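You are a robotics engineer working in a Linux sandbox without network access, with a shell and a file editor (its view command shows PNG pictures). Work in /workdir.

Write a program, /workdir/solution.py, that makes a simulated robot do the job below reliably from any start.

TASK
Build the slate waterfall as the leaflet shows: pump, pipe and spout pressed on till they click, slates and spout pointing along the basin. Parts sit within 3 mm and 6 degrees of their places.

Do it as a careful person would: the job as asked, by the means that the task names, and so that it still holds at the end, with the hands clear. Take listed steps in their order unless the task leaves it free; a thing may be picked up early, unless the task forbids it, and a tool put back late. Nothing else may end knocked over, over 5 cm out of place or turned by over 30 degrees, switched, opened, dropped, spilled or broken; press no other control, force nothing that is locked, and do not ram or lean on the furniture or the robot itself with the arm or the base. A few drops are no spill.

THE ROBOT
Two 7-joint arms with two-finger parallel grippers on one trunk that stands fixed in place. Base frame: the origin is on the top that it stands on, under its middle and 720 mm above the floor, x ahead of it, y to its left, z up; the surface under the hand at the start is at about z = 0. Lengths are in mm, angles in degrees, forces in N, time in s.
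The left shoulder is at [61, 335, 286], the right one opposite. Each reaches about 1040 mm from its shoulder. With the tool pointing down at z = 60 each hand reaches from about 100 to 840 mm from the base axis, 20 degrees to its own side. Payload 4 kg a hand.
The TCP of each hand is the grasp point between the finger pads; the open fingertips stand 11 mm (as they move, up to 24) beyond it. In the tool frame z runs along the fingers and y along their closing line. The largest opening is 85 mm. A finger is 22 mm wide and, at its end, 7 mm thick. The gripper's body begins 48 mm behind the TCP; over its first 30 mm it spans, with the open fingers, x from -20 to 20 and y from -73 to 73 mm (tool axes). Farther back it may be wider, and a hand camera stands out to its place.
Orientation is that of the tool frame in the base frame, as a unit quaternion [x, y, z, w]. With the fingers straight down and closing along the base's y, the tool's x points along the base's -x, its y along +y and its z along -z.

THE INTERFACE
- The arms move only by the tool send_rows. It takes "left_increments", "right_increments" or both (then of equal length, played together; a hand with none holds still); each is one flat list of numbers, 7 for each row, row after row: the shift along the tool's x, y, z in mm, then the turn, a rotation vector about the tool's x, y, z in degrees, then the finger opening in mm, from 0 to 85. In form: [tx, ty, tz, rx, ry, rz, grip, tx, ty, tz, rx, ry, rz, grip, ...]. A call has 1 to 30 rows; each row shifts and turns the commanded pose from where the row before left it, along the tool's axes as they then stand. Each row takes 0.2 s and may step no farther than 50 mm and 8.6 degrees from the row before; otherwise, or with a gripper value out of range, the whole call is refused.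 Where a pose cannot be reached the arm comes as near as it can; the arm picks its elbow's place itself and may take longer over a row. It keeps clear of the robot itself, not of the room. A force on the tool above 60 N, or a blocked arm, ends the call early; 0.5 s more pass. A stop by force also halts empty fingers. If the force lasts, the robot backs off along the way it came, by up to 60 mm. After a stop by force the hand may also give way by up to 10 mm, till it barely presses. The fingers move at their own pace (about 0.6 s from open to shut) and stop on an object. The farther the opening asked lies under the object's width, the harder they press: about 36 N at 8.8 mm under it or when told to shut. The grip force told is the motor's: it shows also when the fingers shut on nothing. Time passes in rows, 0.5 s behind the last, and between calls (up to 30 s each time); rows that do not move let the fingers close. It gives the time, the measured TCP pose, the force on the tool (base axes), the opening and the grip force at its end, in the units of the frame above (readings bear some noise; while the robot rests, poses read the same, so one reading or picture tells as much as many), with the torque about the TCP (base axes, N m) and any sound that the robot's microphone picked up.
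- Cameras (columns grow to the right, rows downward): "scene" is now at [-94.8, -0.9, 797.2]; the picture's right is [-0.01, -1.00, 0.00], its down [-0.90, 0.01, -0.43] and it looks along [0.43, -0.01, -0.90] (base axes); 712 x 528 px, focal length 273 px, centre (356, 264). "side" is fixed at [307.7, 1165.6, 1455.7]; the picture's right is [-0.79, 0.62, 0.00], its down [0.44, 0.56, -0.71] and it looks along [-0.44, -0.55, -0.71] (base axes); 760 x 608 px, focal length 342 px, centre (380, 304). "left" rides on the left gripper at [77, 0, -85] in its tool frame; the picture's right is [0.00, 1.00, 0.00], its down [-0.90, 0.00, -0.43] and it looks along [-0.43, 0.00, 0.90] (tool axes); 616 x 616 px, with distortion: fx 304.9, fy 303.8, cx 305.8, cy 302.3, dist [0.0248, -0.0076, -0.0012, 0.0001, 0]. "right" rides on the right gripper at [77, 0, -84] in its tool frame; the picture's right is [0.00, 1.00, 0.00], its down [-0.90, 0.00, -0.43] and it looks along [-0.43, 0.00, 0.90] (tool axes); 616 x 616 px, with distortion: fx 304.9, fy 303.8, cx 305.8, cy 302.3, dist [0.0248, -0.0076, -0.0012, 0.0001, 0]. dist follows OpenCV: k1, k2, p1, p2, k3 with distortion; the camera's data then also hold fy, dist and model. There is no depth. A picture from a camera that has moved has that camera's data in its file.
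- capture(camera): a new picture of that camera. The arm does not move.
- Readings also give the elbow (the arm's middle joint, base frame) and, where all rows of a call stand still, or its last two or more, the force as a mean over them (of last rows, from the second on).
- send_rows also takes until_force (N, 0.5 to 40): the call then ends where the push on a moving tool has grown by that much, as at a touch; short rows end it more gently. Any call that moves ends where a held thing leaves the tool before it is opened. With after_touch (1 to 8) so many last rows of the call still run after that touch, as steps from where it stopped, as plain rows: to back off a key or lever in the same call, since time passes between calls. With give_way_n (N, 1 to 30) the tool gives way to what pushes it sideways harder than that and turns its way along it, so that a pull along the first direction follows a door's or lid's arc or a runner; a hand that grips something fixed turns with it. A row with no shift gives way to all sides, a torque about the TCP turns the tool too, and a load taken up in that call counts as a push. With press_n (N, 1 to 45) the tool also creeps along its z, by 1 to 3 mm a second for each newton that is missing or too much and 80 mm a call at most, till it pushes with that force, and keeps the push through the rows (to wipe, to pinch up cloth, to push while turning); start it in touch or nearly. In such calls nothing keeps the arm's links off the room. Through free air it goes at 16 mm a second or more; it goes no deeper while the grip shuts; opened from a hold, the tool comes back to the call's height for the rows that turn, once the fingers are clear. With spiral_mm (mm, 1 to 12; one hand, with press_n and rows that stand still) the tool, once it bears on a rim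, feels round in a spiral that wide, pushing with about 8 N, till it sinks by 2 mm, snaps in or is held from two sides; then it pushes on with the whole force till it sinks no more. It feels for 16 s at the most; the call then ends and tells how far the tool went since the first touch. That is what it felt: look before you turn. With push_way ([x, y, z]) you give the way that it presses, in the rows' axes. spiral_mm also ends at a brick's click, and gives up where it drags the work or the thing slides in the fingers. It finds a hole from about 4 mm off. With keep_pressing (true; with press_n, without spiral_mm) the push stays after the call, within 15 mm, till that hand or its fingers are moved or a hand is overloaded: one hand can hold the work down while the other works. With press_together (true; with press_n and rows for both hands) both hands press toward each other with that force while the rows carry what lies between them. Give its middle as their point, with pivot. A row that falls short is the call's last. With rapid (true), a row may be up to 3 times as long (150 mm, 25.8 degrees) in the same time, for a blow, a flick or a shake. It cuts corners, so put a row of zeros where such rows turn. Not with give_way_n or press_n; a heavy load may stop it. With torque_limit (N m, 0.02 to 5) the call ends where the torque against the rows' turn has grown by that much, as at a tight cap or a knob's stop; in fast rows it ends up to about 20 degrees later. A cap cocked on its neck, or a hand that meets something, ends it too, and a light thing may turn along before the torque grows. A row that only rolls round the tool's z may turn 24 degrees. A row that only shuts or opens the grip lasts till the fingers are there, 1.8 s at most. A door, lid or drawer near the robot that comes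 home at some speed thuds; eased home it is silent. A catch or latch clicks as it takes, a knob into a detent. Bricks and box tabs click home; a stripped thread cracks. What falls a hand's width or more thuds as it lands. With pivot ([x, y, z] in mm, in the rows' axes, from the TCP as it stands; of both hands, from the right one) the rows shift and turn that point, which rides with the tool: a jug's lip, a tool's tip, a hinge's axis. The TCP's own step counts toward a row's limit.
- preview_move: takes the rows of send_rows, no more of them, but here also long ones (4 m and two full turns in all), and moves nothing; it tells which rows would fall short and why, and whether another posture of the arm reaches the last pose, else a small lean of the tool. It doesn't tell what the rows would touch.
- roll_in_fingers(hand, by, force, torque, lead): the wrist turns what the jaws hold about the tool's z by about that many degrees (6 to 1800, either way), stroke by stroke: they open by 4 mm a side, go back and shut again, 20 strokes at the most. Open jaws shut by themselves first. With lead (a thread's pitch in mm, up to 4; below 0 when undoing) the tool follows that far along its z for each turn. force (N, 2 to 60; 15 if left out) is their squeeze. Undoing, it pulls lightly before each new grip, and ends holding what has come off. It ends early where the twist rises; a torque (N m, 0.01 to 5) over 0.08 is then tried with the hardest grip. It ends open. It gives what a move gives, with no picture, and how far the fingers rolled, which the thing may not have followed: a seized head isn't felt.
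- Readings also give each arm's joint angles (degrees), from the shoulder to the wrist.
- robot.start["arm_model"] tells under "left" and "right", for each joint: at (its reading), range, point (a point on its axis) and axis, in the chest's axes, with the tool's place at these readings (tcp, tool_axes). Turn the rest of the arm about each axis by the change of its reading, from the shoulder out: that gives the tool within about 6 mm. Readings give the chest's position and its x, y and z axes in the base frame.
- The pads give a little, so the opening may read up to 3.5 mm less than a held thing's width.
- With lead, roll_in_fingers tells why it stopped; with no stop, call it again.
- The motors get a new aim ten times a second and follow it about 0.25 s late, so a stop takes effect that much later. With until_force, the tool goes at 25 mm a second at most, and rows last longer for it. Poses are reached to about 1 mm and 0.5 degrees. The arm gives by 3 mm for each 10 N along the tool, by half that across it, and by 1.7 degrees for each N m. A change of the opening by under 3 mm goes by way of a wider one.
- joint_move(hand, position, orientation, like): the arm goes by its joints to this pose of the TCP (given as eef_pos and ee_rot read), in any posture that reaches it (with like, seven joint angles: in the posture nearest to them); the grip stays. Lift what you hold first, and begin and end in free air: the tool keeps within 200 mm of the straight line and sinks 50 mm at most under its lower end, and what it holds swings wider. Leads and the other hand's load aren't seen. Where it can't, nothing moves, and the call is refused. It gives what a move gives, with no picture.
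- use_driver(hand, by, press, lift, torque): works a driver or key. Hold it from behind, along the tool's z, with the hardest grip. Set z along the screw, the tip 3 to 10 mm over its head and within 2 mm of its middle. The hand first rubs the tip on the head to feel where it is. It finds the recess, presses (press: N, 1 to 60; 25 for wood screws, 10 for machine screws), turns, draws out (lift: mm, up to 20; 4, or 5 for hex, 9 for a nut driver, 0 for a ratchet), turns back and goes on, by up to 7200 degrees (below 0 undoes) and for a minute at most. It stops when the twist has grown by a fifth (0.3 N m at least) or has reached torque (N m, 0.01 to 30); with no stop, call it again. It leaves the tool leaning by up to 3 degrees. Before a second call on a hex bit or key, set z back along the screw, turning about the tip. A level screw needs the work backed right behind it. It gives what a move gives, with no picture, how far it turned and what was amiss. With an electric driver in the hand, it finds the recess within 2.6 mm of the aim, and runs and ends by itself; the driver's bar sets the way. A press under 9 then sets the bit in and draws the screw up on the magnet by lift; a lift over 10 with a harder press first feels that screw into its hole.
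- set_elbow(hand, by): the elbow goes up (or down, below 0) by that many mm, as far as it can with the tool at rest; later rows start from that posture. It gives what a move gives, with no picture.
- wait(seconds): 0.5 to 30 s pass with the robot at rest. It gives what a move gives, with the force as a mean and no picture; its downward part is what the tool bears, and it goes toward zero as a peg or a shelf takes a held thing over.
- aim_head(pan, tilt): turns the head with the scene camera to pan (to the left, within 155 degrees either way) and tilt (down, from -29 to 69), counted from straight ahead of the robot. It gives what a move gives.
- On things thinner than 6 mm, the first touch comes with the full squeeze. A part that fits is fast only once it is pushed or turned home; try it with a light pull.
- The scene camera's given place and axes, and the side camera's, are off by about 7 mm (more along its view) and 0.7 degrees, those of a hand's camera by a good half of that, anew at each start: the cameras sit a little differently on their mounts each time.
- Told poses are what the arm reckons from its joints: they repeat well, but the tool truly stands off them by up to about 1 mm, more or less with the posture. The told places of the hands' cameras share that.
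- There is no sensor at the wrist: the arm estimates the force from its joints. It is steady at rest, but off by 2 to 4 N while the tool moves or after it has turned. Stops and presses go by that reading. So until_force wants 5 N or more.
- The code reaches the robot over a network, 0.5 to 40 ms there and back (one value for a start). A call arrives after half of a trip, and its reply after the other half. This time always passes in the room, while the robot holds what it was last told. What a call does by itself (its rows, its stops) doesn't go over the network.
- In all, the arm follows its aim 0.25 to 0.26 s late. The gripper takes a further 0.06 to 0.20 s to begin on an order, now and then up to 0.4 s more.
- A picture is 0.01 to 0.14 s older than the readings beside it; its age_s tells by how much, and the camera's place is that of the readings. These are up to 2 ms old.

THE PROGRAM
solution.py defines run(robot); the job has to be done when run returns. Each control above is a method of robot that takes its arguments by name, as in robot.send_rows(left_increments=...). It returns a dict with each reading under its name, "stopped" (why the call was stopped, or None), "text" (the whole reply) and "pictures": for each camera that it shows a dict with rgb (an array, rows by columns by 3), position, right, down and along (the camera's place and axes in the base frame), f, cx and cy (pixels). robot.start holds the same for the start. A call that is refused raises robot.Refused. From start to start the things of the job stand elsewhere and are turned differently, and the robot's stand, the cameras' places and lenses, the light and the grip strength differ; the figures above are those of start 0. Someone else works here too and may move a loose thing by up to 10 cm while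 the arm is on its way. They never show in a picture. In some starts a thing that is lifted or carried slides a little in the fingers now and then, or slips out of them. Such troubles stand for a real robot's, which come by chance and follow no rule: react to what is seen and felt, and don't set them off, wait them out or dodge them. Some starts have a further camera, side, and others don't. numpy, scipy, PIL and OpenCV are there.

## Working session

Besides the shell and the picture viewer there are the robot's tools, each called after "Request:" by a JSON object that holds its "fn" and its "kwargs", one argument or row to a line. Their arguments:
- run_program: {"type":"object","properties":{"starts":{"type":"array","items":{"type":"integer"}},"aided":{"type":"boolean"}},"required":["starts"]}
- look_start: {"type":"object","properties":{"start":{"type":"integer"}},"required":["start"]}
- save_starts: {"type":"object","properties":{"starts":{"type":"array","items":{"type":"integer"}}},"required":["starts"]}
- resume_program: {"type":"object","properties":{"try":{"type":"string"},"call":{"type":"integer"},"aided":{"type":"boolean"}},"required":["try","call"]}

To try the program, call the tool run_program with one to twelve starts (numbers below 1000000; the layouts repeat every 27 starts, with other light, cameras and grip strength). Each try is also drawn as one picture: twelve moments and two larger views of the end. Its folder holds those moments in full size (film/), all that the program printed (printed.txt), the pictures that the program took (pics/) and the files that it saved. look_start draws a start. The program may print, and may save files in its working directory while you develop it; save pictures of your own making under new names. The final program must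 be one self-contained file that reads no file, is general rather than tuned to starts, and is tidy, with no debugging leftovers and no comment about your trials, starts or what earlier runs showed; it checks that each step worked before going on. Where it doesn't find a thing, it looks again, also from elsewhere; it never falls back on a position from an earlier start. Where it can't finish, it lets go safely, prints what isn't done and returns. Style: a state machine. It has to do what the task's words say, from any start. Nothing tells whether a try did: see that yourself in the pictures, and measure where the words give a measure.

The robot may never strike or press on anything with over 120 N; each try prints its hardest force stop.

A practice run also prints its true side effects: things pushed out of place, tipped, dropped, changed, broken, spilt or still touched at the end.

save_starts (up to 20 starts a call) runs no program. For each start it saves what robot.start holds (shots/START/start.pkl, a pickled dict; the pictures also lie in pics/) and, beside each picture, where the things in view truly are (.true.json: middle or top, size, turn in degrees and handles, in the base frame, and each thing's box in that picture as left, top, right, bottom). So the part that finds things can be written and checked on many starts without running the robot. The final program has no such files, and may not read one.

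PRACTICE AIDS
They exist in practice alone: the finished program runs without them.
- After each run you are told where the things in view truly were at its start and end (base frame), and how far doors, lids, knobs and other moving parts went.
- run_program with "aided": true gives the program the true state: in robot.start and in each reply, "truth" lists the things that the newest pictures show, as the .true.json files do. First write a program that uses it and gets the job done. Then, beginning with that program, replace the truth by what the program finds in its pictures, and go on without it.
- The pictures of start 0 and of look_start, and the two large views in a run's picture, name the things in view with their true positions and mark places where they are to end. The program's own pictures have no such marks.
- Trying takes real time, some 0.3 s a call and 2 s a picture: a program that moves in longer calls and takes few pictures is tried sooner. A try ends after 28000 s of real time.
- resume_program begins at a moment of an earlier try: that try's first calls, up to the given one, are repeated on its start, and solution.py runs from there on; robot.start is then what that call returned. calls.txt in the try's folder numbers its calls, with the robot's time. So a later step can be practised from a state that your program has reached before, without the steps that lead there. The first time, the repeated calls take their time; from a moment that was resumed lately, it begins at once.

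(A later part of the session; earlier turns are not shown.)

View /workdir/runs/029_start1051/film.png

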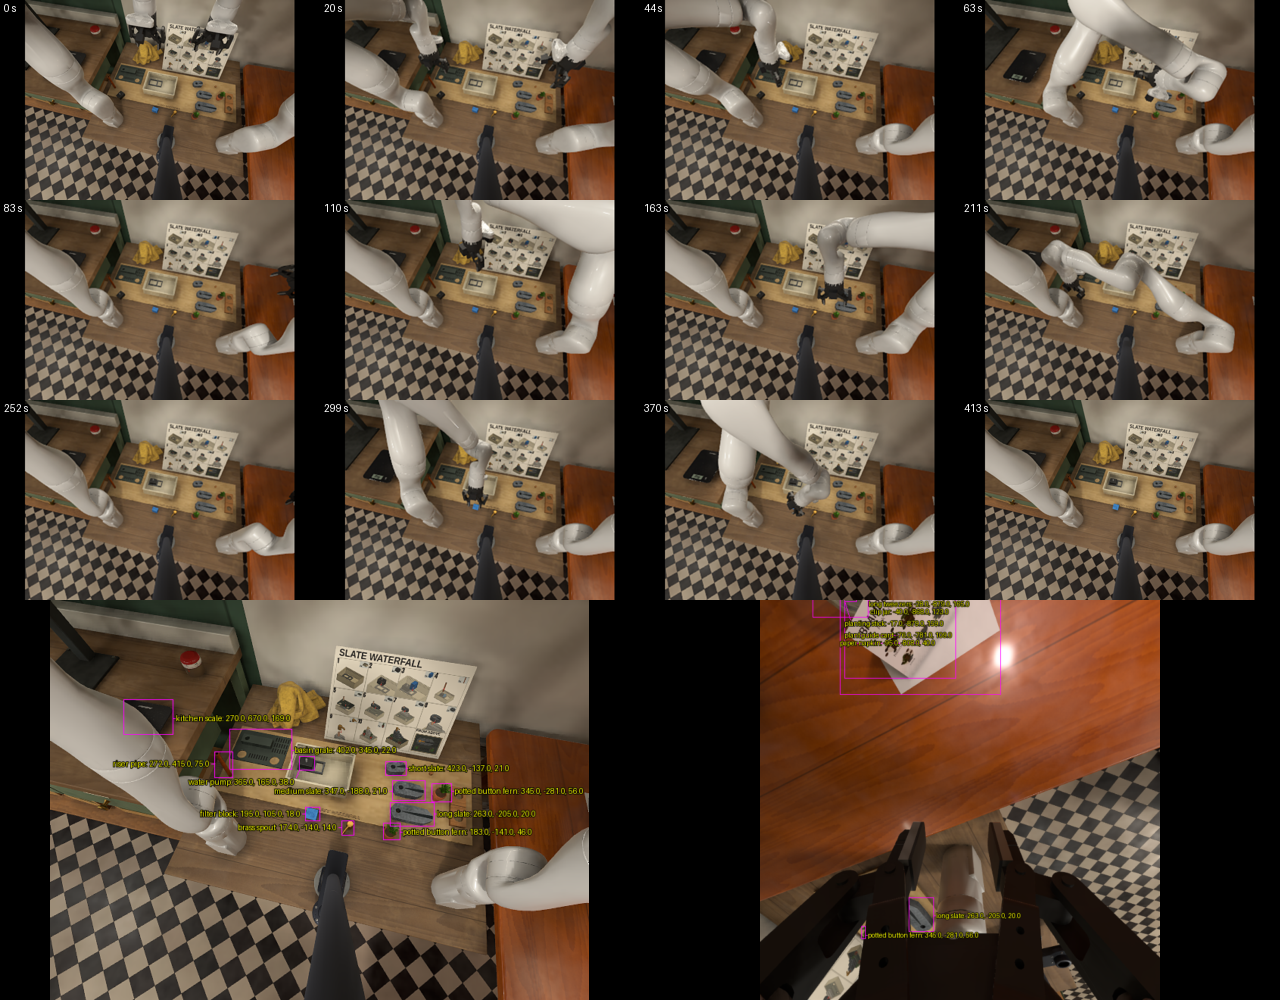

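```bash
cd /workdir; sed -n 140,200p runs/029_start1051/calls.txt | cut -c1-200; cat dev/replay.py; cat dev/build.py; cat dev/tail.py
```

```text
140 308.2 s capture
141 310.2 s joint_move
142 310.2 s capture
143 312.6 s joint_move
144 312.7 s capture
145 315.1 s send_rows
146 317.6 s joint_move
147 317.7 s capture
148 319.6 s joint_move
149 319.6 s capture
150 322.3 s joint_move
151 322.3 s capture
152 324.6 s send_rows
153 327.2 s joint_move
154 327.2 s capture
155 329.2 s joint_move
156 329.2 s capture
157 331.6 s joint_move
158 331.7 s capture
159 337.3 s send_rows
160 339.9 s joint_move
161 339.9 s capture
162 341.8 s joint_move
163 341.9 s capture
164 344.3 s joint_move
165 344.4 s capture
166 346.3 s send_rows
167 348.9 s joint_move
168 348.9 s capture
169 350.8 s joint_move
170 350.9 s capture
171 353.3 s joint_move
172 353.4 s capture
173 358.4 s send_rows
174 361.0 s joint_move
175 361.1 s capture
176 363.0 s joint_move
177 363.0 s capture
178 365.4 s joint_move
179 365.5 s capture
180 370.0 s send_rows
181 372.6 s joint_move
182 372.6 s capture
183 374.4 s joint_move
184 374.5 s capture
185 376.9 s joint_move
186 377.0 s capture
187 379.0 s send_rows
188 381.6 s joint_move
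189 381.6 s capture
190 383.5 s joint_move
191 383.6 s capture
192 386.0 s joint_move
193 386.1 s capture
194 391.5 s send_rows
195 394.1 s joint_move
196 394.1 s capture
197 396.1 s joint_move
198 396.1 s capture
199 398.5 s joint_move
200 398.6 s capture
from common import *
S=load_src(); exec(compile(open('/workdir/dev/tail.py').read(),'tail','exec'),S.__dict__); from sol import *
from sol import _thaw,_P,_six
np.set_printoptions(suppress=True,precision=2,linewidth=170)
class Run:
    class Refused(Exception): pass
    def __init__(s,name):
        s.dir=sorted(glob.glob(f'/workdir/runs/*{name}*'))[-1]; f=open(s.dir+'/log.pkl','rb'); s.R=[]
        while True:
            try: s.R.append(pickle.load(f))
            except Exception: break
        s.calls={r[1]:r for r in s.R if r[0]=='call'}; s.states=[r for r in s.R if r[0]=='state']
        fs=sorted((f for f in glob.glob(s.dir+'/pics/*.png') if not os.path.basename(f).startswith('000')),key=lambda f:int(os.path.basename(f).split('_')[0]))
        s.files=dict(zip([n for n,r in s.calls.items() if r[2]=='capture'],fs))
        s.start=s.R[0][1]
        if 'left' not in s.start['pictures'] or 'right' not in s.start['pictures'] or s.start['time']>1:
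            s.start=pickle.load(open(sorted(glob.glob('/workdir/runs/*_'+s.dir.split('_')[-1]+'/log.pkl'))[0],'rb'))[1]
        for c,p in s.start['pictures'].items(): p['rgb']=cv2.imread(f'{s.dir}/pics/000_{c}.png')[...,::-1].copy() if os.path.exists(f'{s.dir}/pics/000_{c}.png') else np.zeros((616,616,3),np.uint8)
        s.n=0
    def reply(s,n):
        r=dict(s.calls[n][4])
        if n in s.files: r['pictures']={c:dict(p,rgb=cv2.imread(s.files[n])[...,::-1].copy()) for c,p in r['pictures'].items()}
        return r
    def at(s,n,state=None):
        """Builder as it was on entering the last state that began at or before call n."""
        st=[r for r in s.states if r[1]<=n and state in(None,r[2])][-1]; B=Builder(s); _thaw(B,st[3]); s.n=st[1]; s.B=B; s.state=st[2]; return B
    def view(s,n):
        c=s.B.cell; m=max(k for k,r in s.calls.items() if k<=n and r[2]!='capture' and isinstance(r[4],dict)); c.readings.update(s.calls[m][4]); s.n=n-1
        cam=s.calls[n][3]['camera']; return c.look() if cam=='scene' else c.arms[HANDS.index(cam)].picture()
    def pics(s,a,b): return [n for n in s.files if a<=n<=b]
    def __getattr__(s,name):
        def call(**k):
            s.n+=1; assert s.calls[s.n][2]==name,(s.n,name,s.calls[s.n][2]); return s.reply(s.n)
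        return call
P,six=_P,_six
# usage: build.py [resume RUN CALL [STATE]] [stop EXPR]
import sys,glob,pickle
src=''.join(open(f).read() for f in sorted(glob.glob('/workdir/src/*.py')))+open('/workdir/dev/tail.py').read()
a=sys.argv[1:]
def records(run):
    f=open(glob.glob(f'/workdir/runs/*{run}*/log.pkl')[0],'rb')
    while True:
        try: yield pickle.load(f)
        except EOFError: return
if 'resume' in a:
    i=a.index('resume'); R=list(records(a[i+1])); st=[r for r in R if r[0]=='state' and r[1]==int(a[i+2]) and (len(a)<i+4 or not a[i+3].isupper() or r[2]==a[i+3])][0]
    src+=f'_RESUME={pickle.dumps((R[0][1],st[2],st[3]))!r}\n'; print('resume',st[1:3])
if 'stop' in a: src+=f"_STOP=lambda B,st,p: {a[a.index('stop')+1]}\n"
open('/workdir/solution.py','w').write(src); compile(src,'s','exec')

# ---- debugging harness (development builds only)
import time as _time, pickle as _pickle, traceback as _tb, builtins as _bi
def _freeze(B):
    c=B.cell; parts=[c.basin]+c.kit
    def enc(v):
        if isinstance(v,Part): return ('@part',parts.index(v))
        if isinstance(v,Arm): return ('@arm',c.arms.index(v))
        if isinstance(v,(Fit,Mount,Transfer,Grip)): return ('@obj',type(v).__name__,{k:enc(x) for k,x in vars(v).items()})
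        if isinstance(v,State): return ('@state',v.name)
        if isinstance(v,list): return [enc(x) for x in v]
        return v
    def d(o,skip): return {k:enc(v) for k,v in vars(o).items() if k not in skip and not callable(v)}
    return _pickle.dumps(dict(B=d(B,('cell','planner')),cell=d(c,('robot','readings','arms','basin','kit')),arms=[d(a,('robot','readings','chain')) for a in c.arms],
        parts=[d(p,('shape','boxes','seat','entry','grips','twins','sides','clicks','reversible','rolls','guide','name','possible_grips')) for p in parts],
        readings={k:v for k,v in c.readings.items() if k not in('pictures','truth')}))
def _thaw(B,blob):
    s=_pickle.loads(blob); c=B.cell; parts=[c.basin]+c.kit
    def dec(v):
        if isinstance(v,tuple) and v and isinstance(v[0],str) and v[0][0]=='@':
            if v[0]=='@part': return parts[v[1]]
            if v[0]=='@arm': return c.arms[v[1]]
            if v[0]=='@state': return State[v[1]]
            o=object.__new__(globals()[v[1]]); vars(o).update({k:dec(x) for k,x in v[2].items()}); return o
        if isinstance(v,list): return [dec(x) for x in v]
        return v
    for o,d in [(B,s['B']),(c,s['cell']),*zip(c.arms,s['arms']),*zip(parts,s['parts'])]: vars(o).update({k:dec(v) for k,v in d.items()})
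    c.readings.update(s['readings'])
def _P(T): return 'None' if T is None else f"{np.round(T[:3,3],1).tolist()} yaw {heading(T[:3,0]):.1f} tilt {tilt(T):.1f}"
def _six(T): return str(np.round(np.r_[T[:3,3],turn_vector(T)],1).tolist())
class _Proxy:
    def __init__(s,robot):
        s._r=robot; s.start=robot.start; s.Refused=robot.Refused; s.n=0; s.pics=0; s.log=open('log.pkl','wb'); s.trace=open('trace.txt','w'); s.t=0
        s.put(('start',s.strip(robot.start)))
    def strip(s,r): return dict(r,pictures={c:{k:v for k,v in p.items() if k!='rgb'} for c,p in (r.get('pictures') or {}).items()})
    def put(s,x): _pickle.dump(x,s.log); s.log.flush()
    def say(s,*a): _bi.print(*a,file=s.trace,flush=True)
    def __getattr__(s,name):
        def call(**k):
            s.n+=1
            try: r=getattr(s._r,name)(**k)
            except s.Refused as e:
                s.put(('call',s.n,name,k,str(e))); s.say(f'    #{s.n} {name} REFUSED {e}'); raise
            s.put(('call',s.n,name,k,s.strip(r))); s.t=r.get('time',s.t)
            h=k.get('hand') or ('left' if 'left_increments' in k else 'right')
            if name=='capture': s.pics+=1; s.say(f"    #{s.n} pic {s.pics} {k['camera']}")
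            elif name!='aim_head':
                heard=[l for l in r['text'].splitlines() if l.startswith('heard')]
                s.say(f"    #{s.n} {name[:5]} {h[0]} {({x:y for x,y in k.items() if x in('until_force','press_n','spiral_mm','give_way_n')}) or ''} -> {r[h+'_eef_pos']} F{r[h+'_force']} w{r[h+'_width']} {r['stopped'] or ''} {heard or ''}")
            return r
        return call
def _instrument(say):
    def after(owner,name,text):
        old=getattr(owner,name) if owner else globals()[name]
        def new(*a,**k):
            r=old(*a,**k); say('      '+text(r,*a,**k)); return r
        setattr(owner,name,new) if owner else globals().__setitem__(name,new)
    after(None,'fit_held',lambda r,shape,hold,*a,**k:f'held {r.score:.2f} moved {_six(r.pose@inverse(hold.pose))}')
    after(Cell,'sighting',lambda r,c,part,*a,**k:f'sighting {part.name} {r.score:.2f} {_P(r.pose)}')
    after(Cell,'track_basin',lambda r,c,*a,**k:f'basin {r} {_P(c.basin.pose)}')
    after(Builder,'seen_in_place',lambda r,b,part,*a,**k:f'in place {part.name} {r} {_six(inverse(b.cell.basin.pose@part.seat)@part.nearest_twin(part.pose,b.cell.basin.pose@part.seat))}')
    after(Builder,'height_left',lambda r,*a,**k:f'left {r:.1f}')
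    after(Builder,'aim',lambda r,b:f'goal-seat {_six(inverse(b.cell.basin.pose@b.part.seat)@b.part.nearest_twin(b.goal,b.cell.basin.pose@b.part.seat))}')
    after(Builder,'plan',lambda r,b:f'plan {b.part.name} {b.transfer.arm.name} aside {len(b.aside)} cost {b.transfer.cost:.1f} w {b.transfer.width} open {b.transfer.opening} tool {_P(b.transfer.tool)}' if b.transfer else 'no plan')
def run(robot):
    p=_Proxy(robot); t0=_time.time()
    globals()['print']=lambda *a,**k:(_bi.print(f'#{p.n}',*a,**k),p.say('!!',*a))
    _instrument(p.say)
    first=None
    if _RESUME:
        start,first,blob=_pickle.loads(_RESUME)
        for pic in start['pictures'].values(): pic['rgb']=np.zeros((616,616,3),np.uint8)
        p.start=start
    B=Builder(p)
    if _RESUME: _thaw(B,blob); B.cell.readings.update({k:v for k,v in robot.start.items() if k!='arm_model'})
    class Stop(Exception): pass
    for st in State:
        if st is not State.DONE:
            def wrapped(old=getattr(B,st.name.lower()),st=st):
                p.put(('state',p.n,st.name,_freeze(B))); p.say(f'{st.name} {B.part.name} #{p.n} t={p.t:.0f} cpu={_time.process_time():.0f} real={_time.time()-t0:.0f}')
                if _STOP(B,st,p): raise Stop()
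                return old()
            setattr(B,st.name.lower(),wrapped)
    try: B.run(State[first]) if first else B.run()
    except Stop: print('stopped by harness')
    except Exception: print(_tb.format_exc()[-700:])
    print(f't={p.t:.0f} pics={p.pics} cpu={_time.process_time():.0f} real={_time.time()-t0:.0f}')
_RESUME=None
_STOP=lambda B,st,p: sum(q.setbacks for q in [B.cell.basin]+B.cell.kit)>=22
```

```bash
cd /workdir; sed -n 120,147p runs/029_start1051/calls.txt; python3 -c "
import cv2,numpy as np
fs=['158','161','164','166','169','171','173','177','179']
ims=[cv2.imread(f'runs/029_start1051/pics/{f}_left.png') for f in fs]
for i,f in zip(ims,fs): cv2.putText(i,f,(10,30),0,1,(0,255,255),2)
cv2.imwrite('/tmp/a.png',np.vstack([np.hstack(ims[i:i+3]) for i in (0,3,6)]))
"; cat src/35_fit.py
```

```text
120 276.2 s send_rows
121 277.8 s send_rows
122 279.3 s send_rows
123 279.3 s capture
124 280.7 s send_rows
125 281.9 s send_rows
126 284.2 s send_rows
127 285.8 s joint_move
128 285.8 s capture
129 288.9 s joint_move
130 289.0 s capture
131 294.1 s send_rows
132 296.5 s joint_move
133 296.6 s capture
134 298.5 s joint_move
135 298.5 s capture
136 300.9 s joint_move
137 301.0 s capture
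138 305.6 s send_rows
139 308.2 s joint_move
140 308.2 s capture
141 310.2 s joint_move
142 310.2 s capture
143 312.6 s joint_move
144 312.7 s capture
145 315.1 s send_rows
146 317.6 s joint_move
147 317.7 s capture
# ---------------------------------------------------------------- fitting shapes to pictures

@dataclass
class Matches:
    """Edge points of a shape in one picture, each with the picture's edge nearest to it."""
    local: np.ndarray           # the points in the camera's frame
    slope: np.ndarray           # pixels that a point moves across its edge for each mm along the camera's axes
    offset: np.ndarray          # pixels from the point to the picture's edge
    quality: np.ndarray
    weight: np.ndarray

    def trust(self, tolerance):
        return self.weight * self.quality * np.clip(1 - (self.offset / tolerance) ** 2, 0, 1) ** 2

    def jacobian(self, frame):
        """Change of the points' places with a small twist of the shape in a frame (given in the camera's)."""
        slope, points = self.slope @ frame[:3, :3], carry(inverse(frame), self.local)
        return np.c_[slope, np.radians(np.cross(points, slope))]


@dataclass(order=True)
class Fit:
    score: float                # the share of the expected edges that the pictures show
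    pose: np.ndarray = field(compare=False)


MAYBE, LIKELY, SURE = 0.25, 0.42, 0.56  # scores of fits
FREE, LEVEL, STANDING = (30,) * 6, (30, 30, 30, 0.01, 0.01, 30), (40, 40, 0.01, 0.01, 0.01, 20)


def match_edges(shape, pose, view, reach, others=()):
    """Looks for the shape's edges within `reach` pixels of where the pose puts them."""
    relative = inverse(view.pose) @ pose
    index, outline = shape.seen_from(inverse(relative)[:3, 3])
    local = carry(relative, shape.points[index])
    colours = shape.colours[shape.solid_of[index]]
    keep = view.shows(view.pixels(local)) & (local[:, 2] > 25) & shape.sharp[index]
    for other, other_pose in others:
        into = inverse(other_pose) @ view.pose
        keep[keep] = ~other.hides(carry(into, local[keep]), into[:3, 3], 0.7)
    if keep.sum() < 3:
        return None
    index, outline, local, colours = index[keep], outline[keep], local[keep], colours[keep]
    pixels = view.pixels(local)
    motion = np.stack([view.pixels(local + 0.1 * axis) - pixels for axis in np.eye(3)], axis=-1) / 0.1
    along = np.einsum("nij,nj->ni", motion, shape.tangents[index] @ relative[:3, :3].T)
    across = unit(along[:, ::-1] * [1, -1])
    across *= np.sign(np.einsum("ni,nij,nj->n", across, motion, shape.outward[index] @ relative[:3, :3].T))[:, None]

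    steps = np.arange(-reach - 3, reach + 3.1, 0.5)
    spots = pixels[:, None] + steps[:, None] * across[:, None]
    profile = np.mean([sample(view.rgb, spots + side * unit(along)[:, None]) for side in (-1.2, 0, 1.2)], axis=0)
    change = ndimage.gaussian_filter1d(profile, 1.4, axis=1, order=1) * 2
    steep = length(change)
    contrast = length(change / (ndimage.uniform_filter1d(profile, 7, axis=1) + 20))
    quality = contrast ** 2 / (contrast ** 2 + 0.05 ** 2)
    share = np.zeros_like(steep)
    for colour in set(colours):
        share[colours == colour] = sample(view.share(colour), spots[colours == colour]) / 255
    inside, outside = np.roll(share, 4, axis=1), np.roll(share, -5, axis=1)
    own = np.clip(2.5 * np.maximum(inside, np.roll(share, 6, axis=1)), 0, 1)
    quality *= 1 - (1 - own) * np.where(colours == "pipe", 0.4, 0.65)[:, None]     # copper mirrors other colours
    merit = quality * np.sqrt(contrast) * (1 - 0.6 * outside * outline[:, None]) * np.exp(-(steps / reach) ** 2)
    merit *= (steep >= np.roll(steep, 1, axis=1)) & (steep > np.roll(steep, -1, axis=1)) & (np.abs(steps) <= reach)
    rows, best = np.arange(len(index)), merit.argmax(axis=1)
    before, peak, after = (steep[rows, best + k] for k in (-1, 0, 1))
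    offset = steps[best] + 0.25 * np.clip((after - before) / np.maximum(2 * peak - before - after, 1e-6), -1, 1)
    return Matches(local, np.einsum("ni,nij->nj", across, motion), offset, quality[rows, best] * (merit[rows, best] > 0),
                   shape.spans[index] * length(along))


def fit_edges(shape, pose, views, reaches=(6, 4, 3, 2, 2), others=(), frame=None, spread=FREE):
    """Moves the pose till the shape's edges lie on those of the pictures.

    It is held to the given pose by `spread`: mm along and degrees about the frame's axes.
    """
    frame = shift(*carry(pose, shape.middle)) if frame is None else frame
    expected = pose
    for reach in (*reaches, None):
        found = [(view, match_edges(shape, pose, view, reach or 2, others)) for view in views]
        found = [(view, matches) for view, matches in found if matches is not None]
        if reach is None or not found:
            extent = sum(matches.weight.sum() for _, matches in found)
            return Fit(float(sum(matches.trust(2.5).sum() for _, matches in found) / max(extent, 60)), pose)
        jacobian = np.vstack([matches.jacobian(inverse(view.pose) @ frame) for view, matches in found])
        offset = np.concatenate([matches.offset for _, matches in found])
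        weight = np.concatenate([matches.weight * matches.quality for _, matches in found])
        drift = inverse(frame) @ pose @ inverse(expected) @ frame
        step = robust_step(jacobian, offset, weight, reach, spread, np.r_[drift[:3, 3], turn_vector(drift)])
        pose = frame @ twist(step) @ inverse(frame) @ pose


def robust_step(jacobian, offset, weight, reach, spread, drift):
    """The step that best explains the offsets, with stray ones left out, and with a little swelling of all edges allowed."""
    jacobian, stiffness = np.c_[jacobian, np.ones(len(offset))], np.diag(np.r_[spread, 0.5] ** -2.0)
    step, pull = np.zeros(7), stiffness @ np.r_[drift, 0]
    for scale in np.geomspace(reach, max(0.5, reach / 5), 5):
        trust = 0.015 * weight / (1 + ((offset - jacobian @ step) / scale) ** 2) ** 1.5
        step = np.linalg.solve(jacobian.T * trust @ jacobian + stiffness, jacobian.T @ (trust * offset) - pull)
    return step[:6]


def evidence(shape, pose, rival, view, others):
    """How many pixels of edge the picture shows where the pose puts them and the rival pose does not."""
    matches = match_edges(shape, pose, view, 2, others)
    if matches is None:
        return 0.0
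    apart = carry(inverse(view.pose) @ rival @ inverse(pose) @ view.pose, matches.local) - matches.local
    return matches.trust(2.5)[np.abs(np.sum(matches.slope * apart, axis=1)) > 2.5].sum()


def likely_drops(shape, pose, view, others, drops):
    """The two drops below the pose at which the picture shows the shape's edges best."""
    found = [match_edges(shape, shift(z=-drop) @ pose, view, 4, others) for drop in drops]
    merit = np.array([-np.inf if matches is None else np.sum(matches.trust(5) - 0.3 * matches.weight) for matches in found])
    peaks = merit == ndimage.maximum_filter(merit, 3)
    return drops[peaks][np.argsort(-merit[peaks])[:2]]


def fit_held(part, hold, tool, view, others, touched):
    """How the part sits between the fingers (in the tool frame), given how it sat when last seen or when taken.

    At any time it may slide down or roll. If it touched something it may have slid up or, in a long guide, tipped.
    """
    shape, pads, before = part.shape, tool @ shift(z=12), tool @ hold.pose

    def fit_from(pose, reaches, spread, frame=pads):
        return fit_edges(shape, pose, [view], reaches, others, frame, spread)

    def better(old, new):
        for_new, for_old = (evidence(shape, a.pose, b.pose, view, others) for a, b in ((new, old), (old, new)))
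        return new if new.score > old.score + 0.12 * (for_new < 1.5 * for_old + 20) and for_new > for_old else old

    if hold.score == 1:
        best, usual = fit_from(before, (9, 6, 4, 3, 2), (1.5, 1.5, 1.5, 0.7, 0.7, 2)), LIKELY
    else:
        best, usual = fit_from(before, (3, 2), (0.3, 0.3, 0.3, 0.2, 0.2, 0.4)), max(LIKELY, hold.score - 0.12)
    drops = likely_drops(shape, before, view, others, np.arange(-24 if touched else 0, 45, 2))
    best = better(best, max(fit_from(shift(z=-drop) @ before, (8, 5, 3, 2), (3, 0.7, 4, 0.6, 0.8, 1.5)) for drop in drops))
    if part.rolls:
        axle = best.pose @ shift(z=shape.middle[2])
        best = better(best, max(fit_from(best.pose @ turn(Z_AXIS, angle), (6, 4, 3, 2), (0.5, 0.5, 0.5, 0.5, 1, 5), axle)
                                for angle in range(-24, 25, 4)))
    if (touched and part.entry > 20) or best.score < usual:
        starts = [pads @ turn(Y_AXIS, angle) @ inverse(pads) @ shift(z=rise) @ best.pose
                  for angle in (-14, -7, 0, 7, 14) for rise in (0, 5)]
        best = better(best, max(fit_from(pose, (12, 8, 6, 4, 3, 2), (6, 0.5, 8, 1.5, 8, 1.5)) for pose in starts))
    return Fit(best.score, inverse(tool) @ best.pose)


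def align_mount(mount, shape, views, poses):
    """Sets the mount so that the poses at which single views show a level shape agree. Gives that pose and the misfit."""
    points = shape.points[shape.sharp][::5]
    seen = [view.project(carry(pose, points)) for view, pose in zip(views, poses)]
    shown = [view.shows(pixels) for view, pixels in zip(views, seen)]

    def misfit(unknowns):
        mount.error = twist(unknowns[4:])
        moved = carry(levelled(poses[0]) @ shift(*unknowns[:3]) @ turn(Z_AXIS, unknowns[3]), points)
        offsets = [(view.project(moved) - pixels)[mask].ravel() / np.sqrt(mask.sum())
                   for view, pixels, mask in zip(views, seen, shown)]
        return np.concatenate([*offsets, unknowns[4:] / [15, 15, 30, 2, 2, 2]])

    unknowns = least_squares(misfit, np.zeros(10)).x
    return levelled(poses[0]) @ shift(*unknowns[:3]) @ turn(Z_AXIS, unknowns[3]), length(misfit(unknowns)) / len(views) ** 0.5
```

View /tmp/a.png

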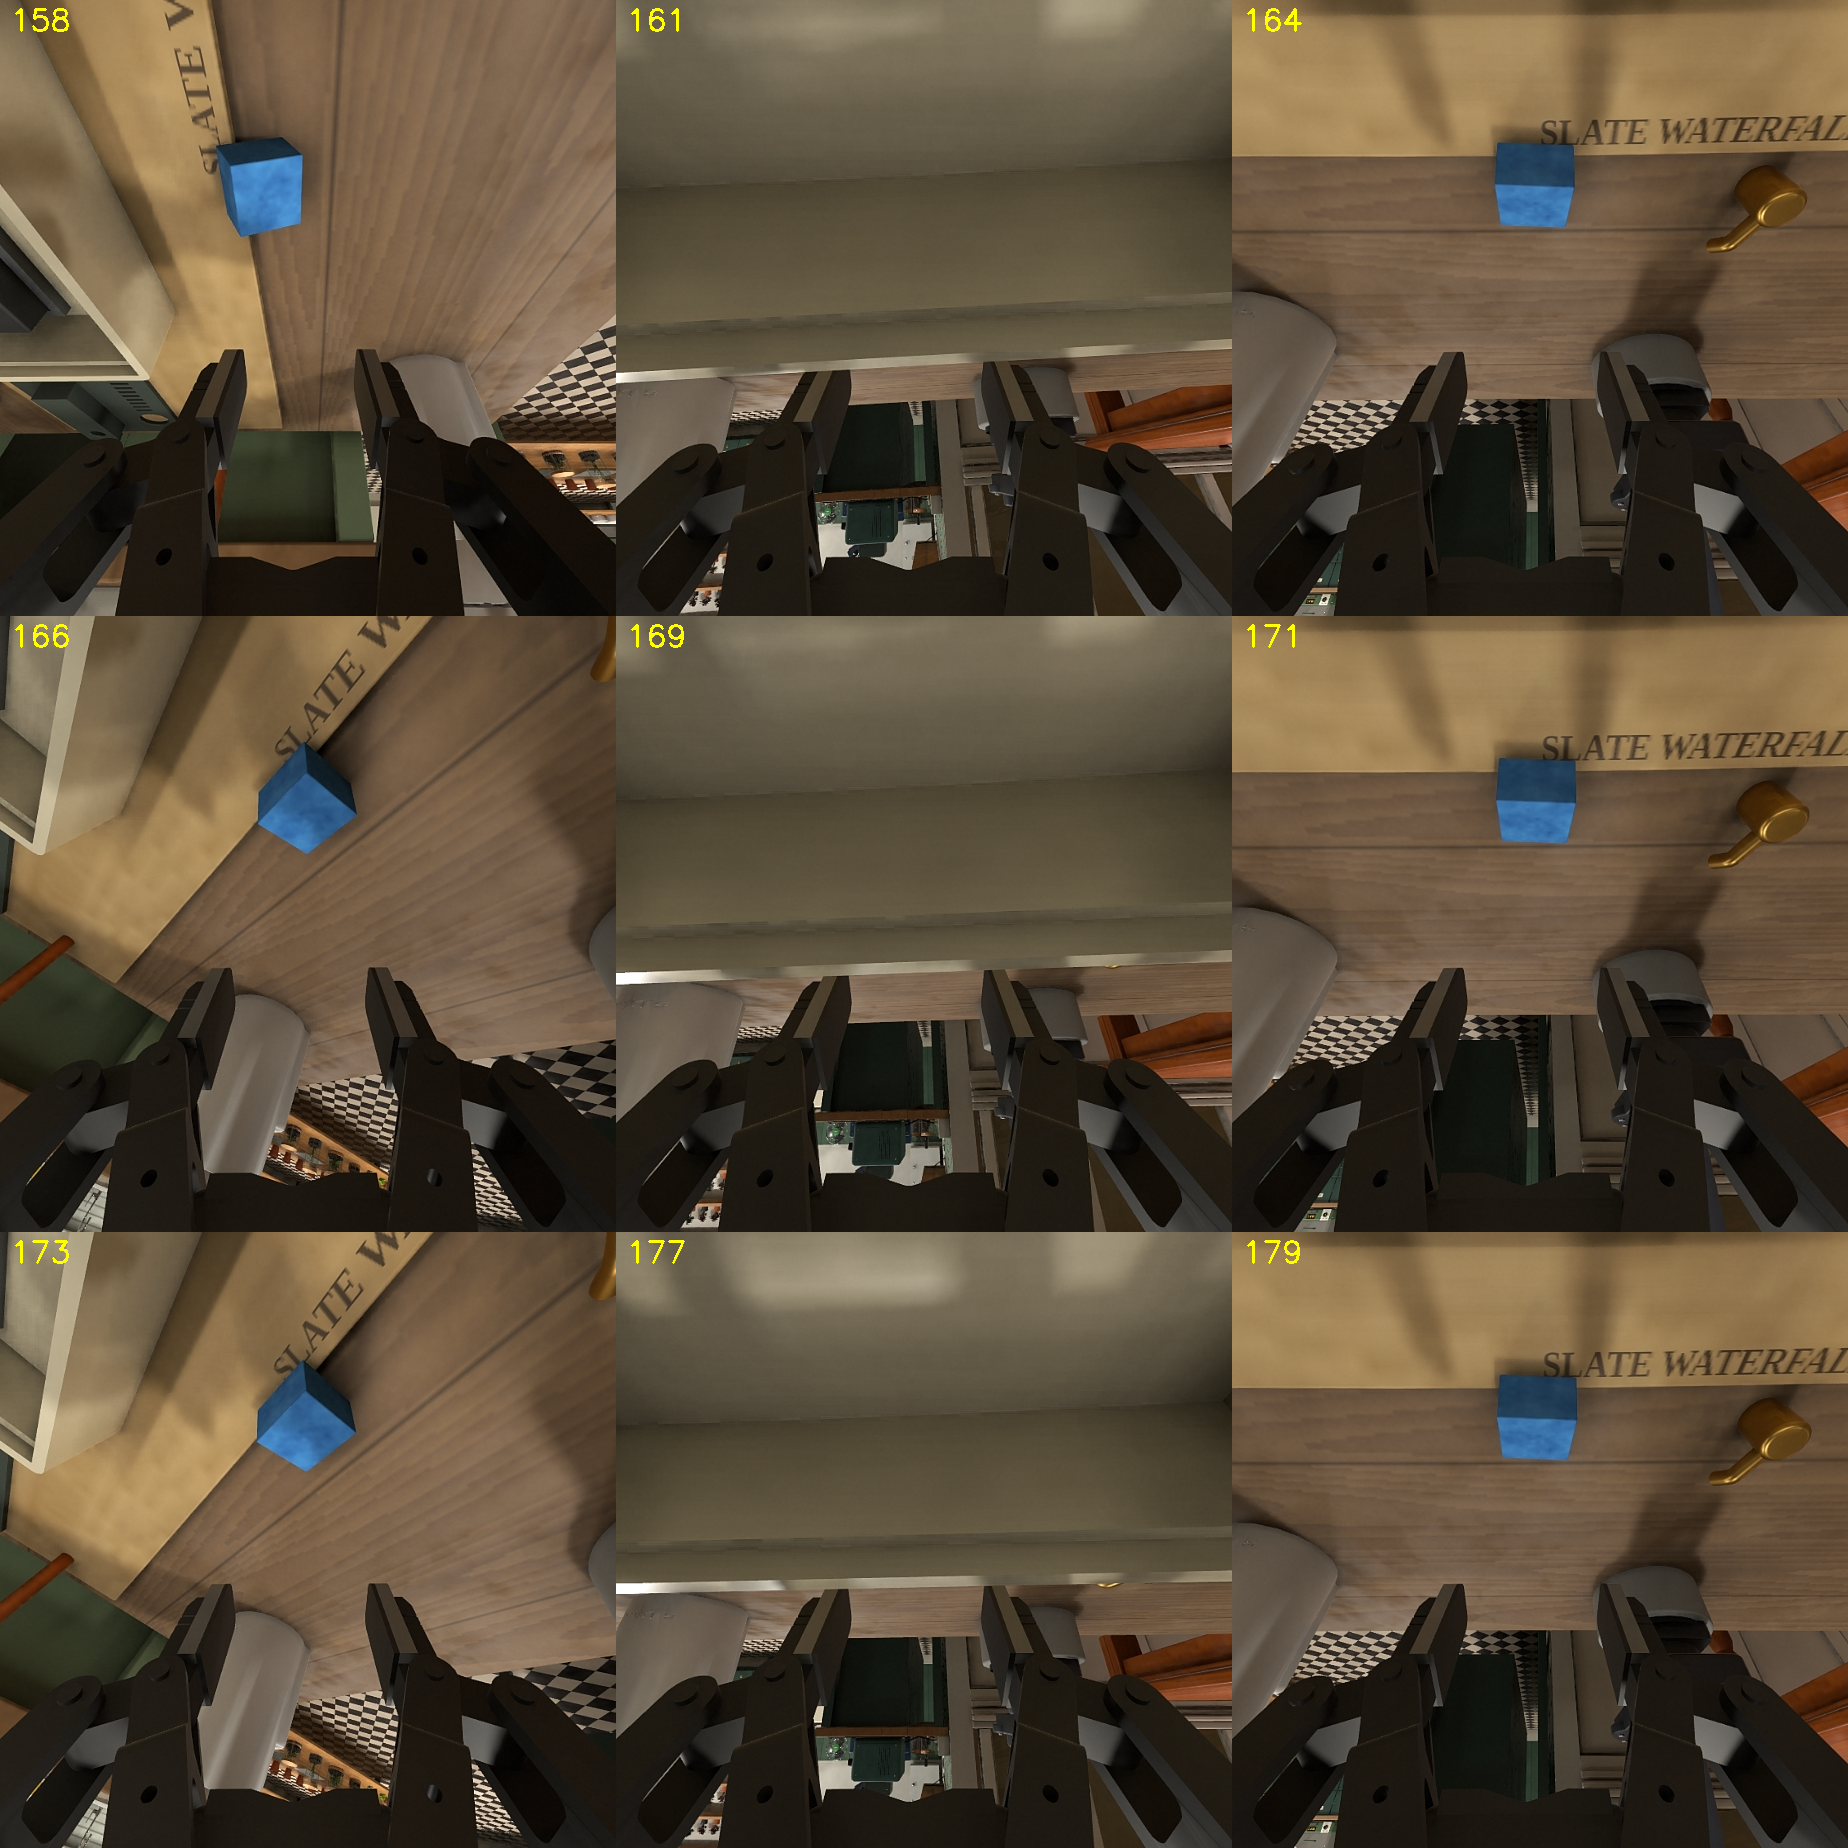

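```bash
cd /workdir; cat src/60_plan.py src/75_planner.py; cat src/20_shapes.py
```

```text
# ---------------------------------------------------------------- choosing a grip

@dataclass(order=True)
class Transfer:
    """One way to take a part from where it lies, such that it can be brought to a goal."""
    cost: float
    arm: Arm = field(compare=False)
    lies: np.ndarray = field(compare=False)     # the part's pose, of those that look the same
    tool: np.ndarray = field(compare=False)     # in the part's frame
    width: float = field(compare=False)
    opening: float = field(compare=False)
    joints: np.ndarray = field(compare=False)   # the posture to begin in


LIFT = 45.0                     # how far a part is raised straight up before it is carried
HOP = 14.0                      # how far it is raised to be dragged
PUSHING_GAP = 21.0              # how far behind a part the fingers come down to push it
RELEASE = 9.0                   # how much wider than a part the fingers open to let it go


def tightness(room):
    """The cost of a clearance: nothing when ample, infinite when there is none."""
    return np.where(room > 0.7, 3 * np.clip(1 - room / 6, 0, 1) ** 2 + np.clip(0.5 - room / 24, 0, 1), np.inf)


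def back_off(part, grip):
    """How far the tool has to draw back along its axis till the fingertips are clear of the part."""
    nearest = carry(inverse(grip.tool), part.box_corners)[:, 2].min()
    return float(np.clip(fingertip(grip.width) - nearest + 14, 40, 85))


def add_strain(space, tracks, costs):
    """For tracks (two axes of them) that cost that much: the postures to begin in, and the costs with the arm's strain."""
    joints, open_ = np.zeros((*costs.shape, 7)), np.isfinite(costs)
    if open_.any():
        joints[open_], strain = space.reach(tracks[open_], hand_balls(60))
        costs[open_] += strain + (joints[open_][:, 6] / 200) ** 2
    return joints, costs


def pick_options(space, part, choices):
    """For each grip: the best twin and opening to take the part with, the posture before it and the cost."""
    tools = part.pose @ np.array(part.twins) @ np.array([grip.tool for grip in choices])[:, None]
    away = np.array([[shift(z=-back_off(part, grip) * share) for share in (1, 0.5, 0.2, 0)] for grip in choices])
    tracks = np.concatenate([tools[:, :, None] @ away[:, None], shift(z=LIFT) @ tools[:, :, None]], axis=2)
    widths = np.array([[grip.width] * len(part.twins) for grip in choices])
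    costs, openings = np.full(widths.shape, np.inf), np.zeros(widths.shape)
    for width in np.unique(widths):
        open_ = (widths == width) & (tools[..., 2, 2] < -0.1)
        for spare, extra in ((6, 1.5), (10, 0.5), (18, 0)):
            opening, cost = min(width + spare, 85), np.full(widths.shape, np.inf)
            cost[open_] = tightness(space.track_room(tracks[open_], hand_balls(opening))) + extra
            openings[cost < costs], costs, open_ = opening, np.minimum(cost, costs), np.isfinite(cost)
    costs += 3 * (1 + tools[..., 2, 2]) ** 2 + [[grip.cost] for grip in choices]
    for tool in part.failed_grasps:
        costs += 3 * (np.abs(tools - tool)[..., :3, :3].max(axis=(2, 3)) < 0.25)
    joints, costs = add_strain(space, tracks, costs)
    best = np.arange(len(costs)), costs.argmin(axis=1)
    return best[1], openings[best], joints[best], costs[best]


def place_options(space, part, goals, height, choices, grace=0.0):
    """For each grip and goal: the posture to lower the part in from that height, and the cost."""
    tracks, costs = [], []
    for grip in choices:
        tools = np.array(goals) @ grip.tool
        tracks.append(np.stack([shift(z=height * share) @ tools for share in (1, 0.66, 0.33, 0)]
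                               + [tools @ shift(z=-back_off(part, grip))], axis=1))
        costs.append(tightness(space.track_room(tracks[-1], hand_balls(grip.width + RELEASE)) + grace))
    return add_strain(space, np.array(tracks), np.array(costs))


def transfers(spaces, part, goals, height, choices):
    """The ways, with any of the arms and grips, to bring the part to one of the goals; the best first."""
    found, count = [], 8
    while choices:
        batch, choices, count = choices[:count], choices[count:], 2 * count
        for space in spaces:
            picks = [pick for pick in zip(batch, *pick_options(space, part, batch)) if np.isfinite(pick[-1])]
            place_costs = place_options(space, part, goals, height, [pick[0] for pick in picks])[1].min(axis=1) if picks else ()
            found += [Transfer(cost + more + 0.6 * space.arm.resting, space.arm, part.pose @ part.twins[twin], grip.tool,
                               grip.width, opening, joints)
                      for (grip, twin, opening, joints, cost), more in zip(picks, place_costs) if np.isfinite(more)]
        found.sort()
        while found and (not choices or found[0].cost < choices[0].cost + 1):
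            yield found.pop(0)


# ---------------------------------------------------------------- planning the next move

@dataclass(order=True)
class Plan:
    cost: float                                 # of the hardest move that it leads to, with some more for each detour
    part: Part = field(compare=False)
    transfer: Transfer = field(compare=False)
    places: list = field(compare=False)         # where the part is to go, unless to its seat
    state: State = field(compare=False, default=State.PICK)


EASY = 6.5                      # the cost under which no other plans are weighed
HOPELESS = 20.0                 # the cost of a move after which no way onward is known


def detour(part):
    """What it costs to move the part without standing it up; the more so, the more often it was moved in vain."""
    return 3 + 2 * part.setbacks


class Planner:
    """Finds the next move toward fitting a part: straight to its seat, or by one of several detours."""

    def __init__(self, cell):
        self.cell = cell

    def best_plan(self, part):
        plans = []
        for plan in itertools.chain(self.straight(part), self.regrips(part), self.clearings(part), self.drags(part),
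                                    self.shoves(part)):
            plans.append(plan)
            if plan.cost < EASY:
                break
        return min(plans, default=None)

    def ways(self, part, goals=None, without=()):
        """The ways to bring the part to one of the goals, or else to its seat; the best first."""
        cell = self.cell
        spaces = [cell.space(arm, part, *without) for arm in cell.arms_for(part.middle)]
        if goals is None:
            return transfers(spaces, part, cell.seats(part), part.hover, [grip for grip in part.possible_grips if grip.fits])
        return transfers(spaces, part, goals, LIFT, part.possible_grips if goals else [])

    def open_way(self, ways):
        """The first of the ways to whose beginning there is a route."""
        return next((way for way in itertools.islice(ways, 5)
                     if self.cell.space(way.arm).route(way.joints, hand_balls(way.opening), self.cell.margin)), None)

    def clutter(self, *without):
        """All that stands on the bench or around it."""
        cell = self.cell
        return Boxes(cell.obstacles(*without) + [(cell.board, *box) for box in SURROUNDINGS + SUPPORTS[2:]]
                     + [TRUNK] + [box for arm in cell.arms for box in arm.column(40)])

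    def free_places(self, part, downward=(-Z_AXIS,)):
        """Poses of the part, with one of the given faces down, on the three roomiest spots of the board."""
        board, clutter, places = self.cell.board, self.clutter(part), []
        spots = np.array(grid(range(-320, 321, 20), range(-100, 81, 20), (0,), 0))[:, :3]
        spots = spots[spots[:, 1] > BOARD[0][1] + 0.8 * part.shape.radius]
        merit = clutter.clearance(carry(board, spots)[:, None], 0, part.shape.radius + 70) - length(spots * [0.06, 0.2, 0])
        rotations = np.reshape([spin @ swing(face, -Z_AXIS) for face in downward for spin in spins(12)], (-1, 4, 4))[:, :3, :3]
        heights = (rotations[:, 2] @ (part.shape.middle - part.shape.corners).T).max(axis=1)
        for _ in range(3):
            spot = spots[np.argmax(merit)]
            merit[length(spots - spot) < 110] = -np.inf
            poses = board @ placed(rotations, part.shape.middle, spot + Z_AXIS * heights[:, None])
            places += list(poses[clutter.clearance(*placed_balls(poses, part.balls())) > 6])
        return places

    def straight(self, part):
        if way := self.open_way(self.ways(part)):
            yield Plan(way.cost, part, way, [])

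    def regrips(self, part):
        """Plans to put the part down where it can be taken better: upright, or else on a side."""
        upright = self.free_places(part)
        for places, next_goals, detours in ((upright, None, 1), (self.free_places(part, part.sides), upright, detour(part))):
            if way := self.open_way(self.ways(part, places)):
                _, (costs,) = place_options(self.cell.space(way.arm, part), part, places, LIFT, [way])
                for index in np.argsort(costs)[:min(np.isfinite(costs).sum(), 10)]:
                    for onward in itertools.islice(self.ways(part.lying_at(places[index]), next_goals, [part]), 1):
                        cost = max(way.cost + costs[index] - costs.min(), onward.cost)
                        yield Plan(cost + detours, part, way, [places[index]])
                yield Plan(way.cost + detours + 15, part, way, places)
            if tilt(part.pose) < 45:
                break

    def clearings(self, part):
        """Plans to take a neighbour out of the way."""
        for other in self.cell.things(part):
            if not other.fitted and length(other.middle - part.middle) < 100 + other.shape.radius:
                onward = next(self.ways(part, self.free_places(part), [other]), None)
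                places = [pose for pose in self.free_places(other) if length(pose[:3, 3] - part.middle) > 150]
                if way := self.open_way(self.ways(other, places)):
                    yield Plan(max(way.cost, onward.cost if onward else HOPELESS) + 2, other, way, places)

    def drags(self, part):
        """Plans to pinch the part from above, whichever way its faces point, and draw it to where it has more room."""
        pinches = []
        for angle in range(0, 360, 20):
            across = turn(Z_AXIS, angle)[:3, 1]
            spread = (carry(part.pose, part.box_corners) - part.middle) @ across
            if np.ptp(spread) < 75:
                point = part.middle + across * (spread.min() + spread.max()) / 2
                pinches += grips(point, 4 * np.ceil(np.ptp(spread) / 4), (6, 0), (angle,), most_lean=40)
        return self.shifts(State.DRAG, part, pinches, self.roomier_steps(part))

    def shoves(self, part):
        """Plans to push the part with shut fingers to where it has more room."""
        floor = self.cell.floor_under(part.middle)
        for step in [step for step in self.roomier_steps(part) if self.cell.floor_under(part.middle + step) == floor][:12]:
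            behind = ((part.middle - carry(part.pose, part.shape.corners)) @ unit(step)).max() + PUSHING_GAP
            x, y, _ = part.middle - behind * unit(step)
            pushes = grips((x, y, floor + 8), 0, (0,), heading(step) + np.arange(0, 360, 45), cost=1, most_lean=30)
            yield from self.shifts(State.SHOVE, part, pushes, [step])

    def shifts(self, state, part, holds, steps):
        """Plans to move the part in a straight line by one of the steps, with one of the grips (given in the base frame)."""
        holds = [replace(grip, tool=inverse(part.pose) @ grip.tool) for grip in holds]
        goals = [self.cell.on_floor(part, shift(*step) @ part.pose) for step in steps]
        if not (way := self.open_way(self.ways(replace(part, grips=holds, twins=(np.eye(4),)), goals, [part]))):
            return
        space, tool = self.cell.space(way.arm, part), shift(z=HOP * (state is State.DRAG)) @ part.pose @ way.tool
        back = way.tool @ shift(z=-back_off(part, way))
        tracks = np.array([[part.pose @ back, *(shift(*share * step) @ tool for share in np.linspace(0, 1, 12)), goal @ back]
                           for step, goal in zip(steps, goals)])
        costs = place_options(space, part, goals, LIFT, [way])[1][0] + tightness(space.track_room(tracks, hand_balls(way.width)))
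        joints, costs = add_strain(space, tracks, costs)
        for index in np.flatnonzero(np.isfinite(costs))[:6]:
            if start := self.open_way([replace(way, joints=joints[index])]):
                onward = next(self.ways(part.lying_at(goals[index]), self.free_places(part), [part]), None)
                yield Plan(max(way.cost, onward.cost if onward else HOPELESS) + detour(part), part, start, [goals[index]], state)

    def roomier_steps(self, part):
        """Level steps along which nothing is in the part's way and that end on even ground; the most promising first."""
        cell, clutter, balls = self.cell, self.clutter(part), part.balls()
        steps = carry(turn(Z_AXIS, heading(part.pose[:3, 0])), np.vstack([ring(far, 0, sides=16) for far in range(30, 181, 30)]))
        ends = part.middle + steps
        merit = clutter.clearance(ends[:, None], 0, 75) - length(steps) / 12 - length(ends - cell.board[:3, 3]) / 10
        floors = cell.floor_under(ends[:, None] + ring(0.6 * part.shape.radius, 0, sides=8))
        good = (np.ptp(floors, axis=1) < 1) & (floors[:, 0] < cell.board[2, 3] + 1)
        needed = min(clutter.clearance(*placed_balls([part.pose], balls))[0], 0) - 2
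        for share in np.linspace(0.1, 1, 10):
            good &= clutter.clearance(*placed_balls([shift(*share * step) @ part.pose for step in steps], balls)) > needed
        return steps[good][np.argsort(-merit[good])]


# ---------------------------------------------------------------- shapes

def ring(radius, z, x=0.0, y=0.0, sides=32):
    angles = np.linspace(0, 2 * np.pi, sides, endpoint=False)
    return np.c_[x + radius * np.cos(angles), y + radius * np.sin(angles), np.full(sides, float(z))]


def oblong(x0, x1, y0, y1, z):
    return np.array([(x0, y0, z), (x1, y0, z), (x1, y1, z), (x0, y1, z)], float)


def block(x0, x1, y0, y1, z0, z1, bevel=0.0):
    insets = bevel * (1 - np.eye(3))
    return np.array([corner for dx, dy, dz in insets
                     for corner in itertools.product((x0 + dx, x1 - dx), (y0 + dy, y1 - dy), (z0 + dz, z1 - dz))])


def lathe(*profile):
    return np.vstack([ring(radius, z) for radius, z in profile])


def rod(start, end, radius):
    span = np.subtract(end, start)
    return carry(shift(*start) @ swing(Z_AXIS, span), lathe((radius, 0), (radius, length(span))))


def sphere_points(count):
    z, angle = np.linspace(-1, 1, count + 2)[1:-1], np.arange(count) * np.pi * (3 - np.sqrt(5))
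    return np.c_[np.sqrt(1 - z * z) * np.cos(angle), np.sqrt(1 - z * z) * np.sin(angle), z]


SIGHT_LINES = sphere_points(240)
OUTLINE, CREASE, MARK = range(3)


class Shape:
    """Convex solids with holes and dark marks, and the points along their edges that a camera can see.

    Each edge point lies between two faces. It is on the outline where just one of them faces the camera;
    creases and the borders of marks also show where both do. `sharp` tells which points are worth measuring.
    """

    def __init__(self, solids, holes=(), marks=(), spacing=2.0, creases_above=np.inf, sharp=lambda x, y, z: z == z):
        self.solids = [(np.asarray(corners, float), colour) for corners, colour in solids]
        self.colours = np.array([colour for _, colour in solids])
        self.corners = np.vstack([corners for corners, _ in self.solids])
        self.middle = (self.corners.min(axis=0) + self.corners.max(axis=0)) / 2
        self.radius = float(length(self.corners - self.middle).max())
        hulls = [ConvexHull(corners) for corners, _ in self.solids]
        self.planes = [np.unique(hull.equations.round(5), axis=0) for hull in hulls]
        edges = [edge for index, hull in enumerate(hulls) for edge in self.hull_edges(hull, index, creases_above)]
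        for loop, face, kind in [(loop, face, OUTLINE) for loop, face in holes] + [(m, Z_AXIS, MARK) for m in marks]:
            for a, b in zip(loop, np.roll(loop, -1, axis=0)):
                inward = unit(np.cross(Z_AXIS, b - a))
                edges.append((a, b, face, face if kind == MARK else inward, inward, kind, 0))
        rows = []
        for a, b, first, second, outward, kind, solid in edges:
            count = max(1, round(length(b - a) / spacing))
            rows += [(*(a + (b - a) * (i + 0.5) / count), *unit(b - a), *first, *second, *outward, kind, solid,
                      length(b - a) / count) for i in range(count)]
        rows = np.array(rows)
        buried = np.zeros(len(rows), bool)
        for index, planes in enumerate(self.planes):
            depth = (rows[:, :3] @ planes[:, :3].T + planes[:, 3]).max(axis=1)
            buried |= (depth < 0.05) & (rows[:, 16] != index) & (rows[:, 15] != MARK)
        rows = rows[~buried]
        self.points, self.tangents, self.first, self.second, self.outward = np.split(rows[:, :15], 5, axis=1)
        self.kinds, self.solid_of, self.spans = rows[:, 15].astype(int), rows[:, 16].astype(int), rows[:, 17]
        self.sharp = sharp(*self.points.T)

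    @staticmethod
    def hull_edges(hull, index, creases_above):
        normals = hull.equations[:, :3]
        for face, neighbours in enumerate(hull.neighbors):
            for opposite, other in enumerate(neighbours):
                bend = normals[face] @ normals[other]
                if other > face and bend < 1 - 1e-6:
                    a, b = hull.points[np.delete(hull.simplices[face], opposite)]
                    kind = CREASE if bend < 0.5 and min(a[2], b[2]) > creases_above else OUTLINE
                    yield a, b, normals[face], normals[other], unit(normals[face] + normals[other]), kind, index

    def hides(self, points, eye, grown=0.0, colours=None):
        """Which of the points (in the shape's frame) the solids, or those of the points' colours, hide from the eye."""
        hidden = np.zeros(len(points), bool)
        for planes, colour in zip(self.planes, self.colours):
            here = points @ planes[:, :3].T + planes[:, 3] - grown
            there = planes[:, :3] @ eye + planes[:, 3] - grown
            crossing = here / np.where(np.abs(here - there) < 1e-9, 1e-9, here - there)
            enters = np.where(here > 0, np.where(there > 0, 2.0, crossing), 0.0).max(axis=1)
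            leaves = np.where((here <= 0) & (there > 0), crossing, 1.0).min(axis=1)
            hidden |= (enters < leaves) & (True if colours is None else colours == colour)
        return hidden

    def seen_from(self, eye):
        """Indices of the edge points that show from the eye, and which of them are on the outline."""
        sight = eye - self.points
        first, second = (np.sum(sight * normals, axis=1) > 0 for normals in (self.first, self.second))
        index = np.flatnonzero((first != second) | (first & (self.kinds != OUTLINE)))
        index = index[~self.hides(self.points[index], eye, -0.05)]
        return index, (first != second)[index]

    @cached_property
    def outlines(self):
        """For each of SIGHT_LINES: points spread over the outline, the directions out of it, and their solids."""
        indices, directions = [], []
        for sight in SIGHT_LINES:
            eye = self.middle + 300 * sight
            index, outline = self.seen_from(eye)
            index = index[outline]
            across = np.cross(self.tangents[index], unit(eye - self.points[index]))
            across *= np.sign(np.sum(across * self.outward[index], axis=1))[:, None]
            open_ = ~self.hides(2 * (self.points[index] + 3 * unit(across)) - eye, eye, 0, self.colours[self.solid_of[index]])
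            reach = np.cumsum(self.spans[index] * length(across) * open_)
            chosen = np.searchsorted(reach, (np.arange(40) + 0.5) / 40 * reach[-1])
            indices.append(index[chosen])
            directions.append(unit(across[chosen]))
        return self.points[indices], np.array(directions), self.solid_of[indices]
```

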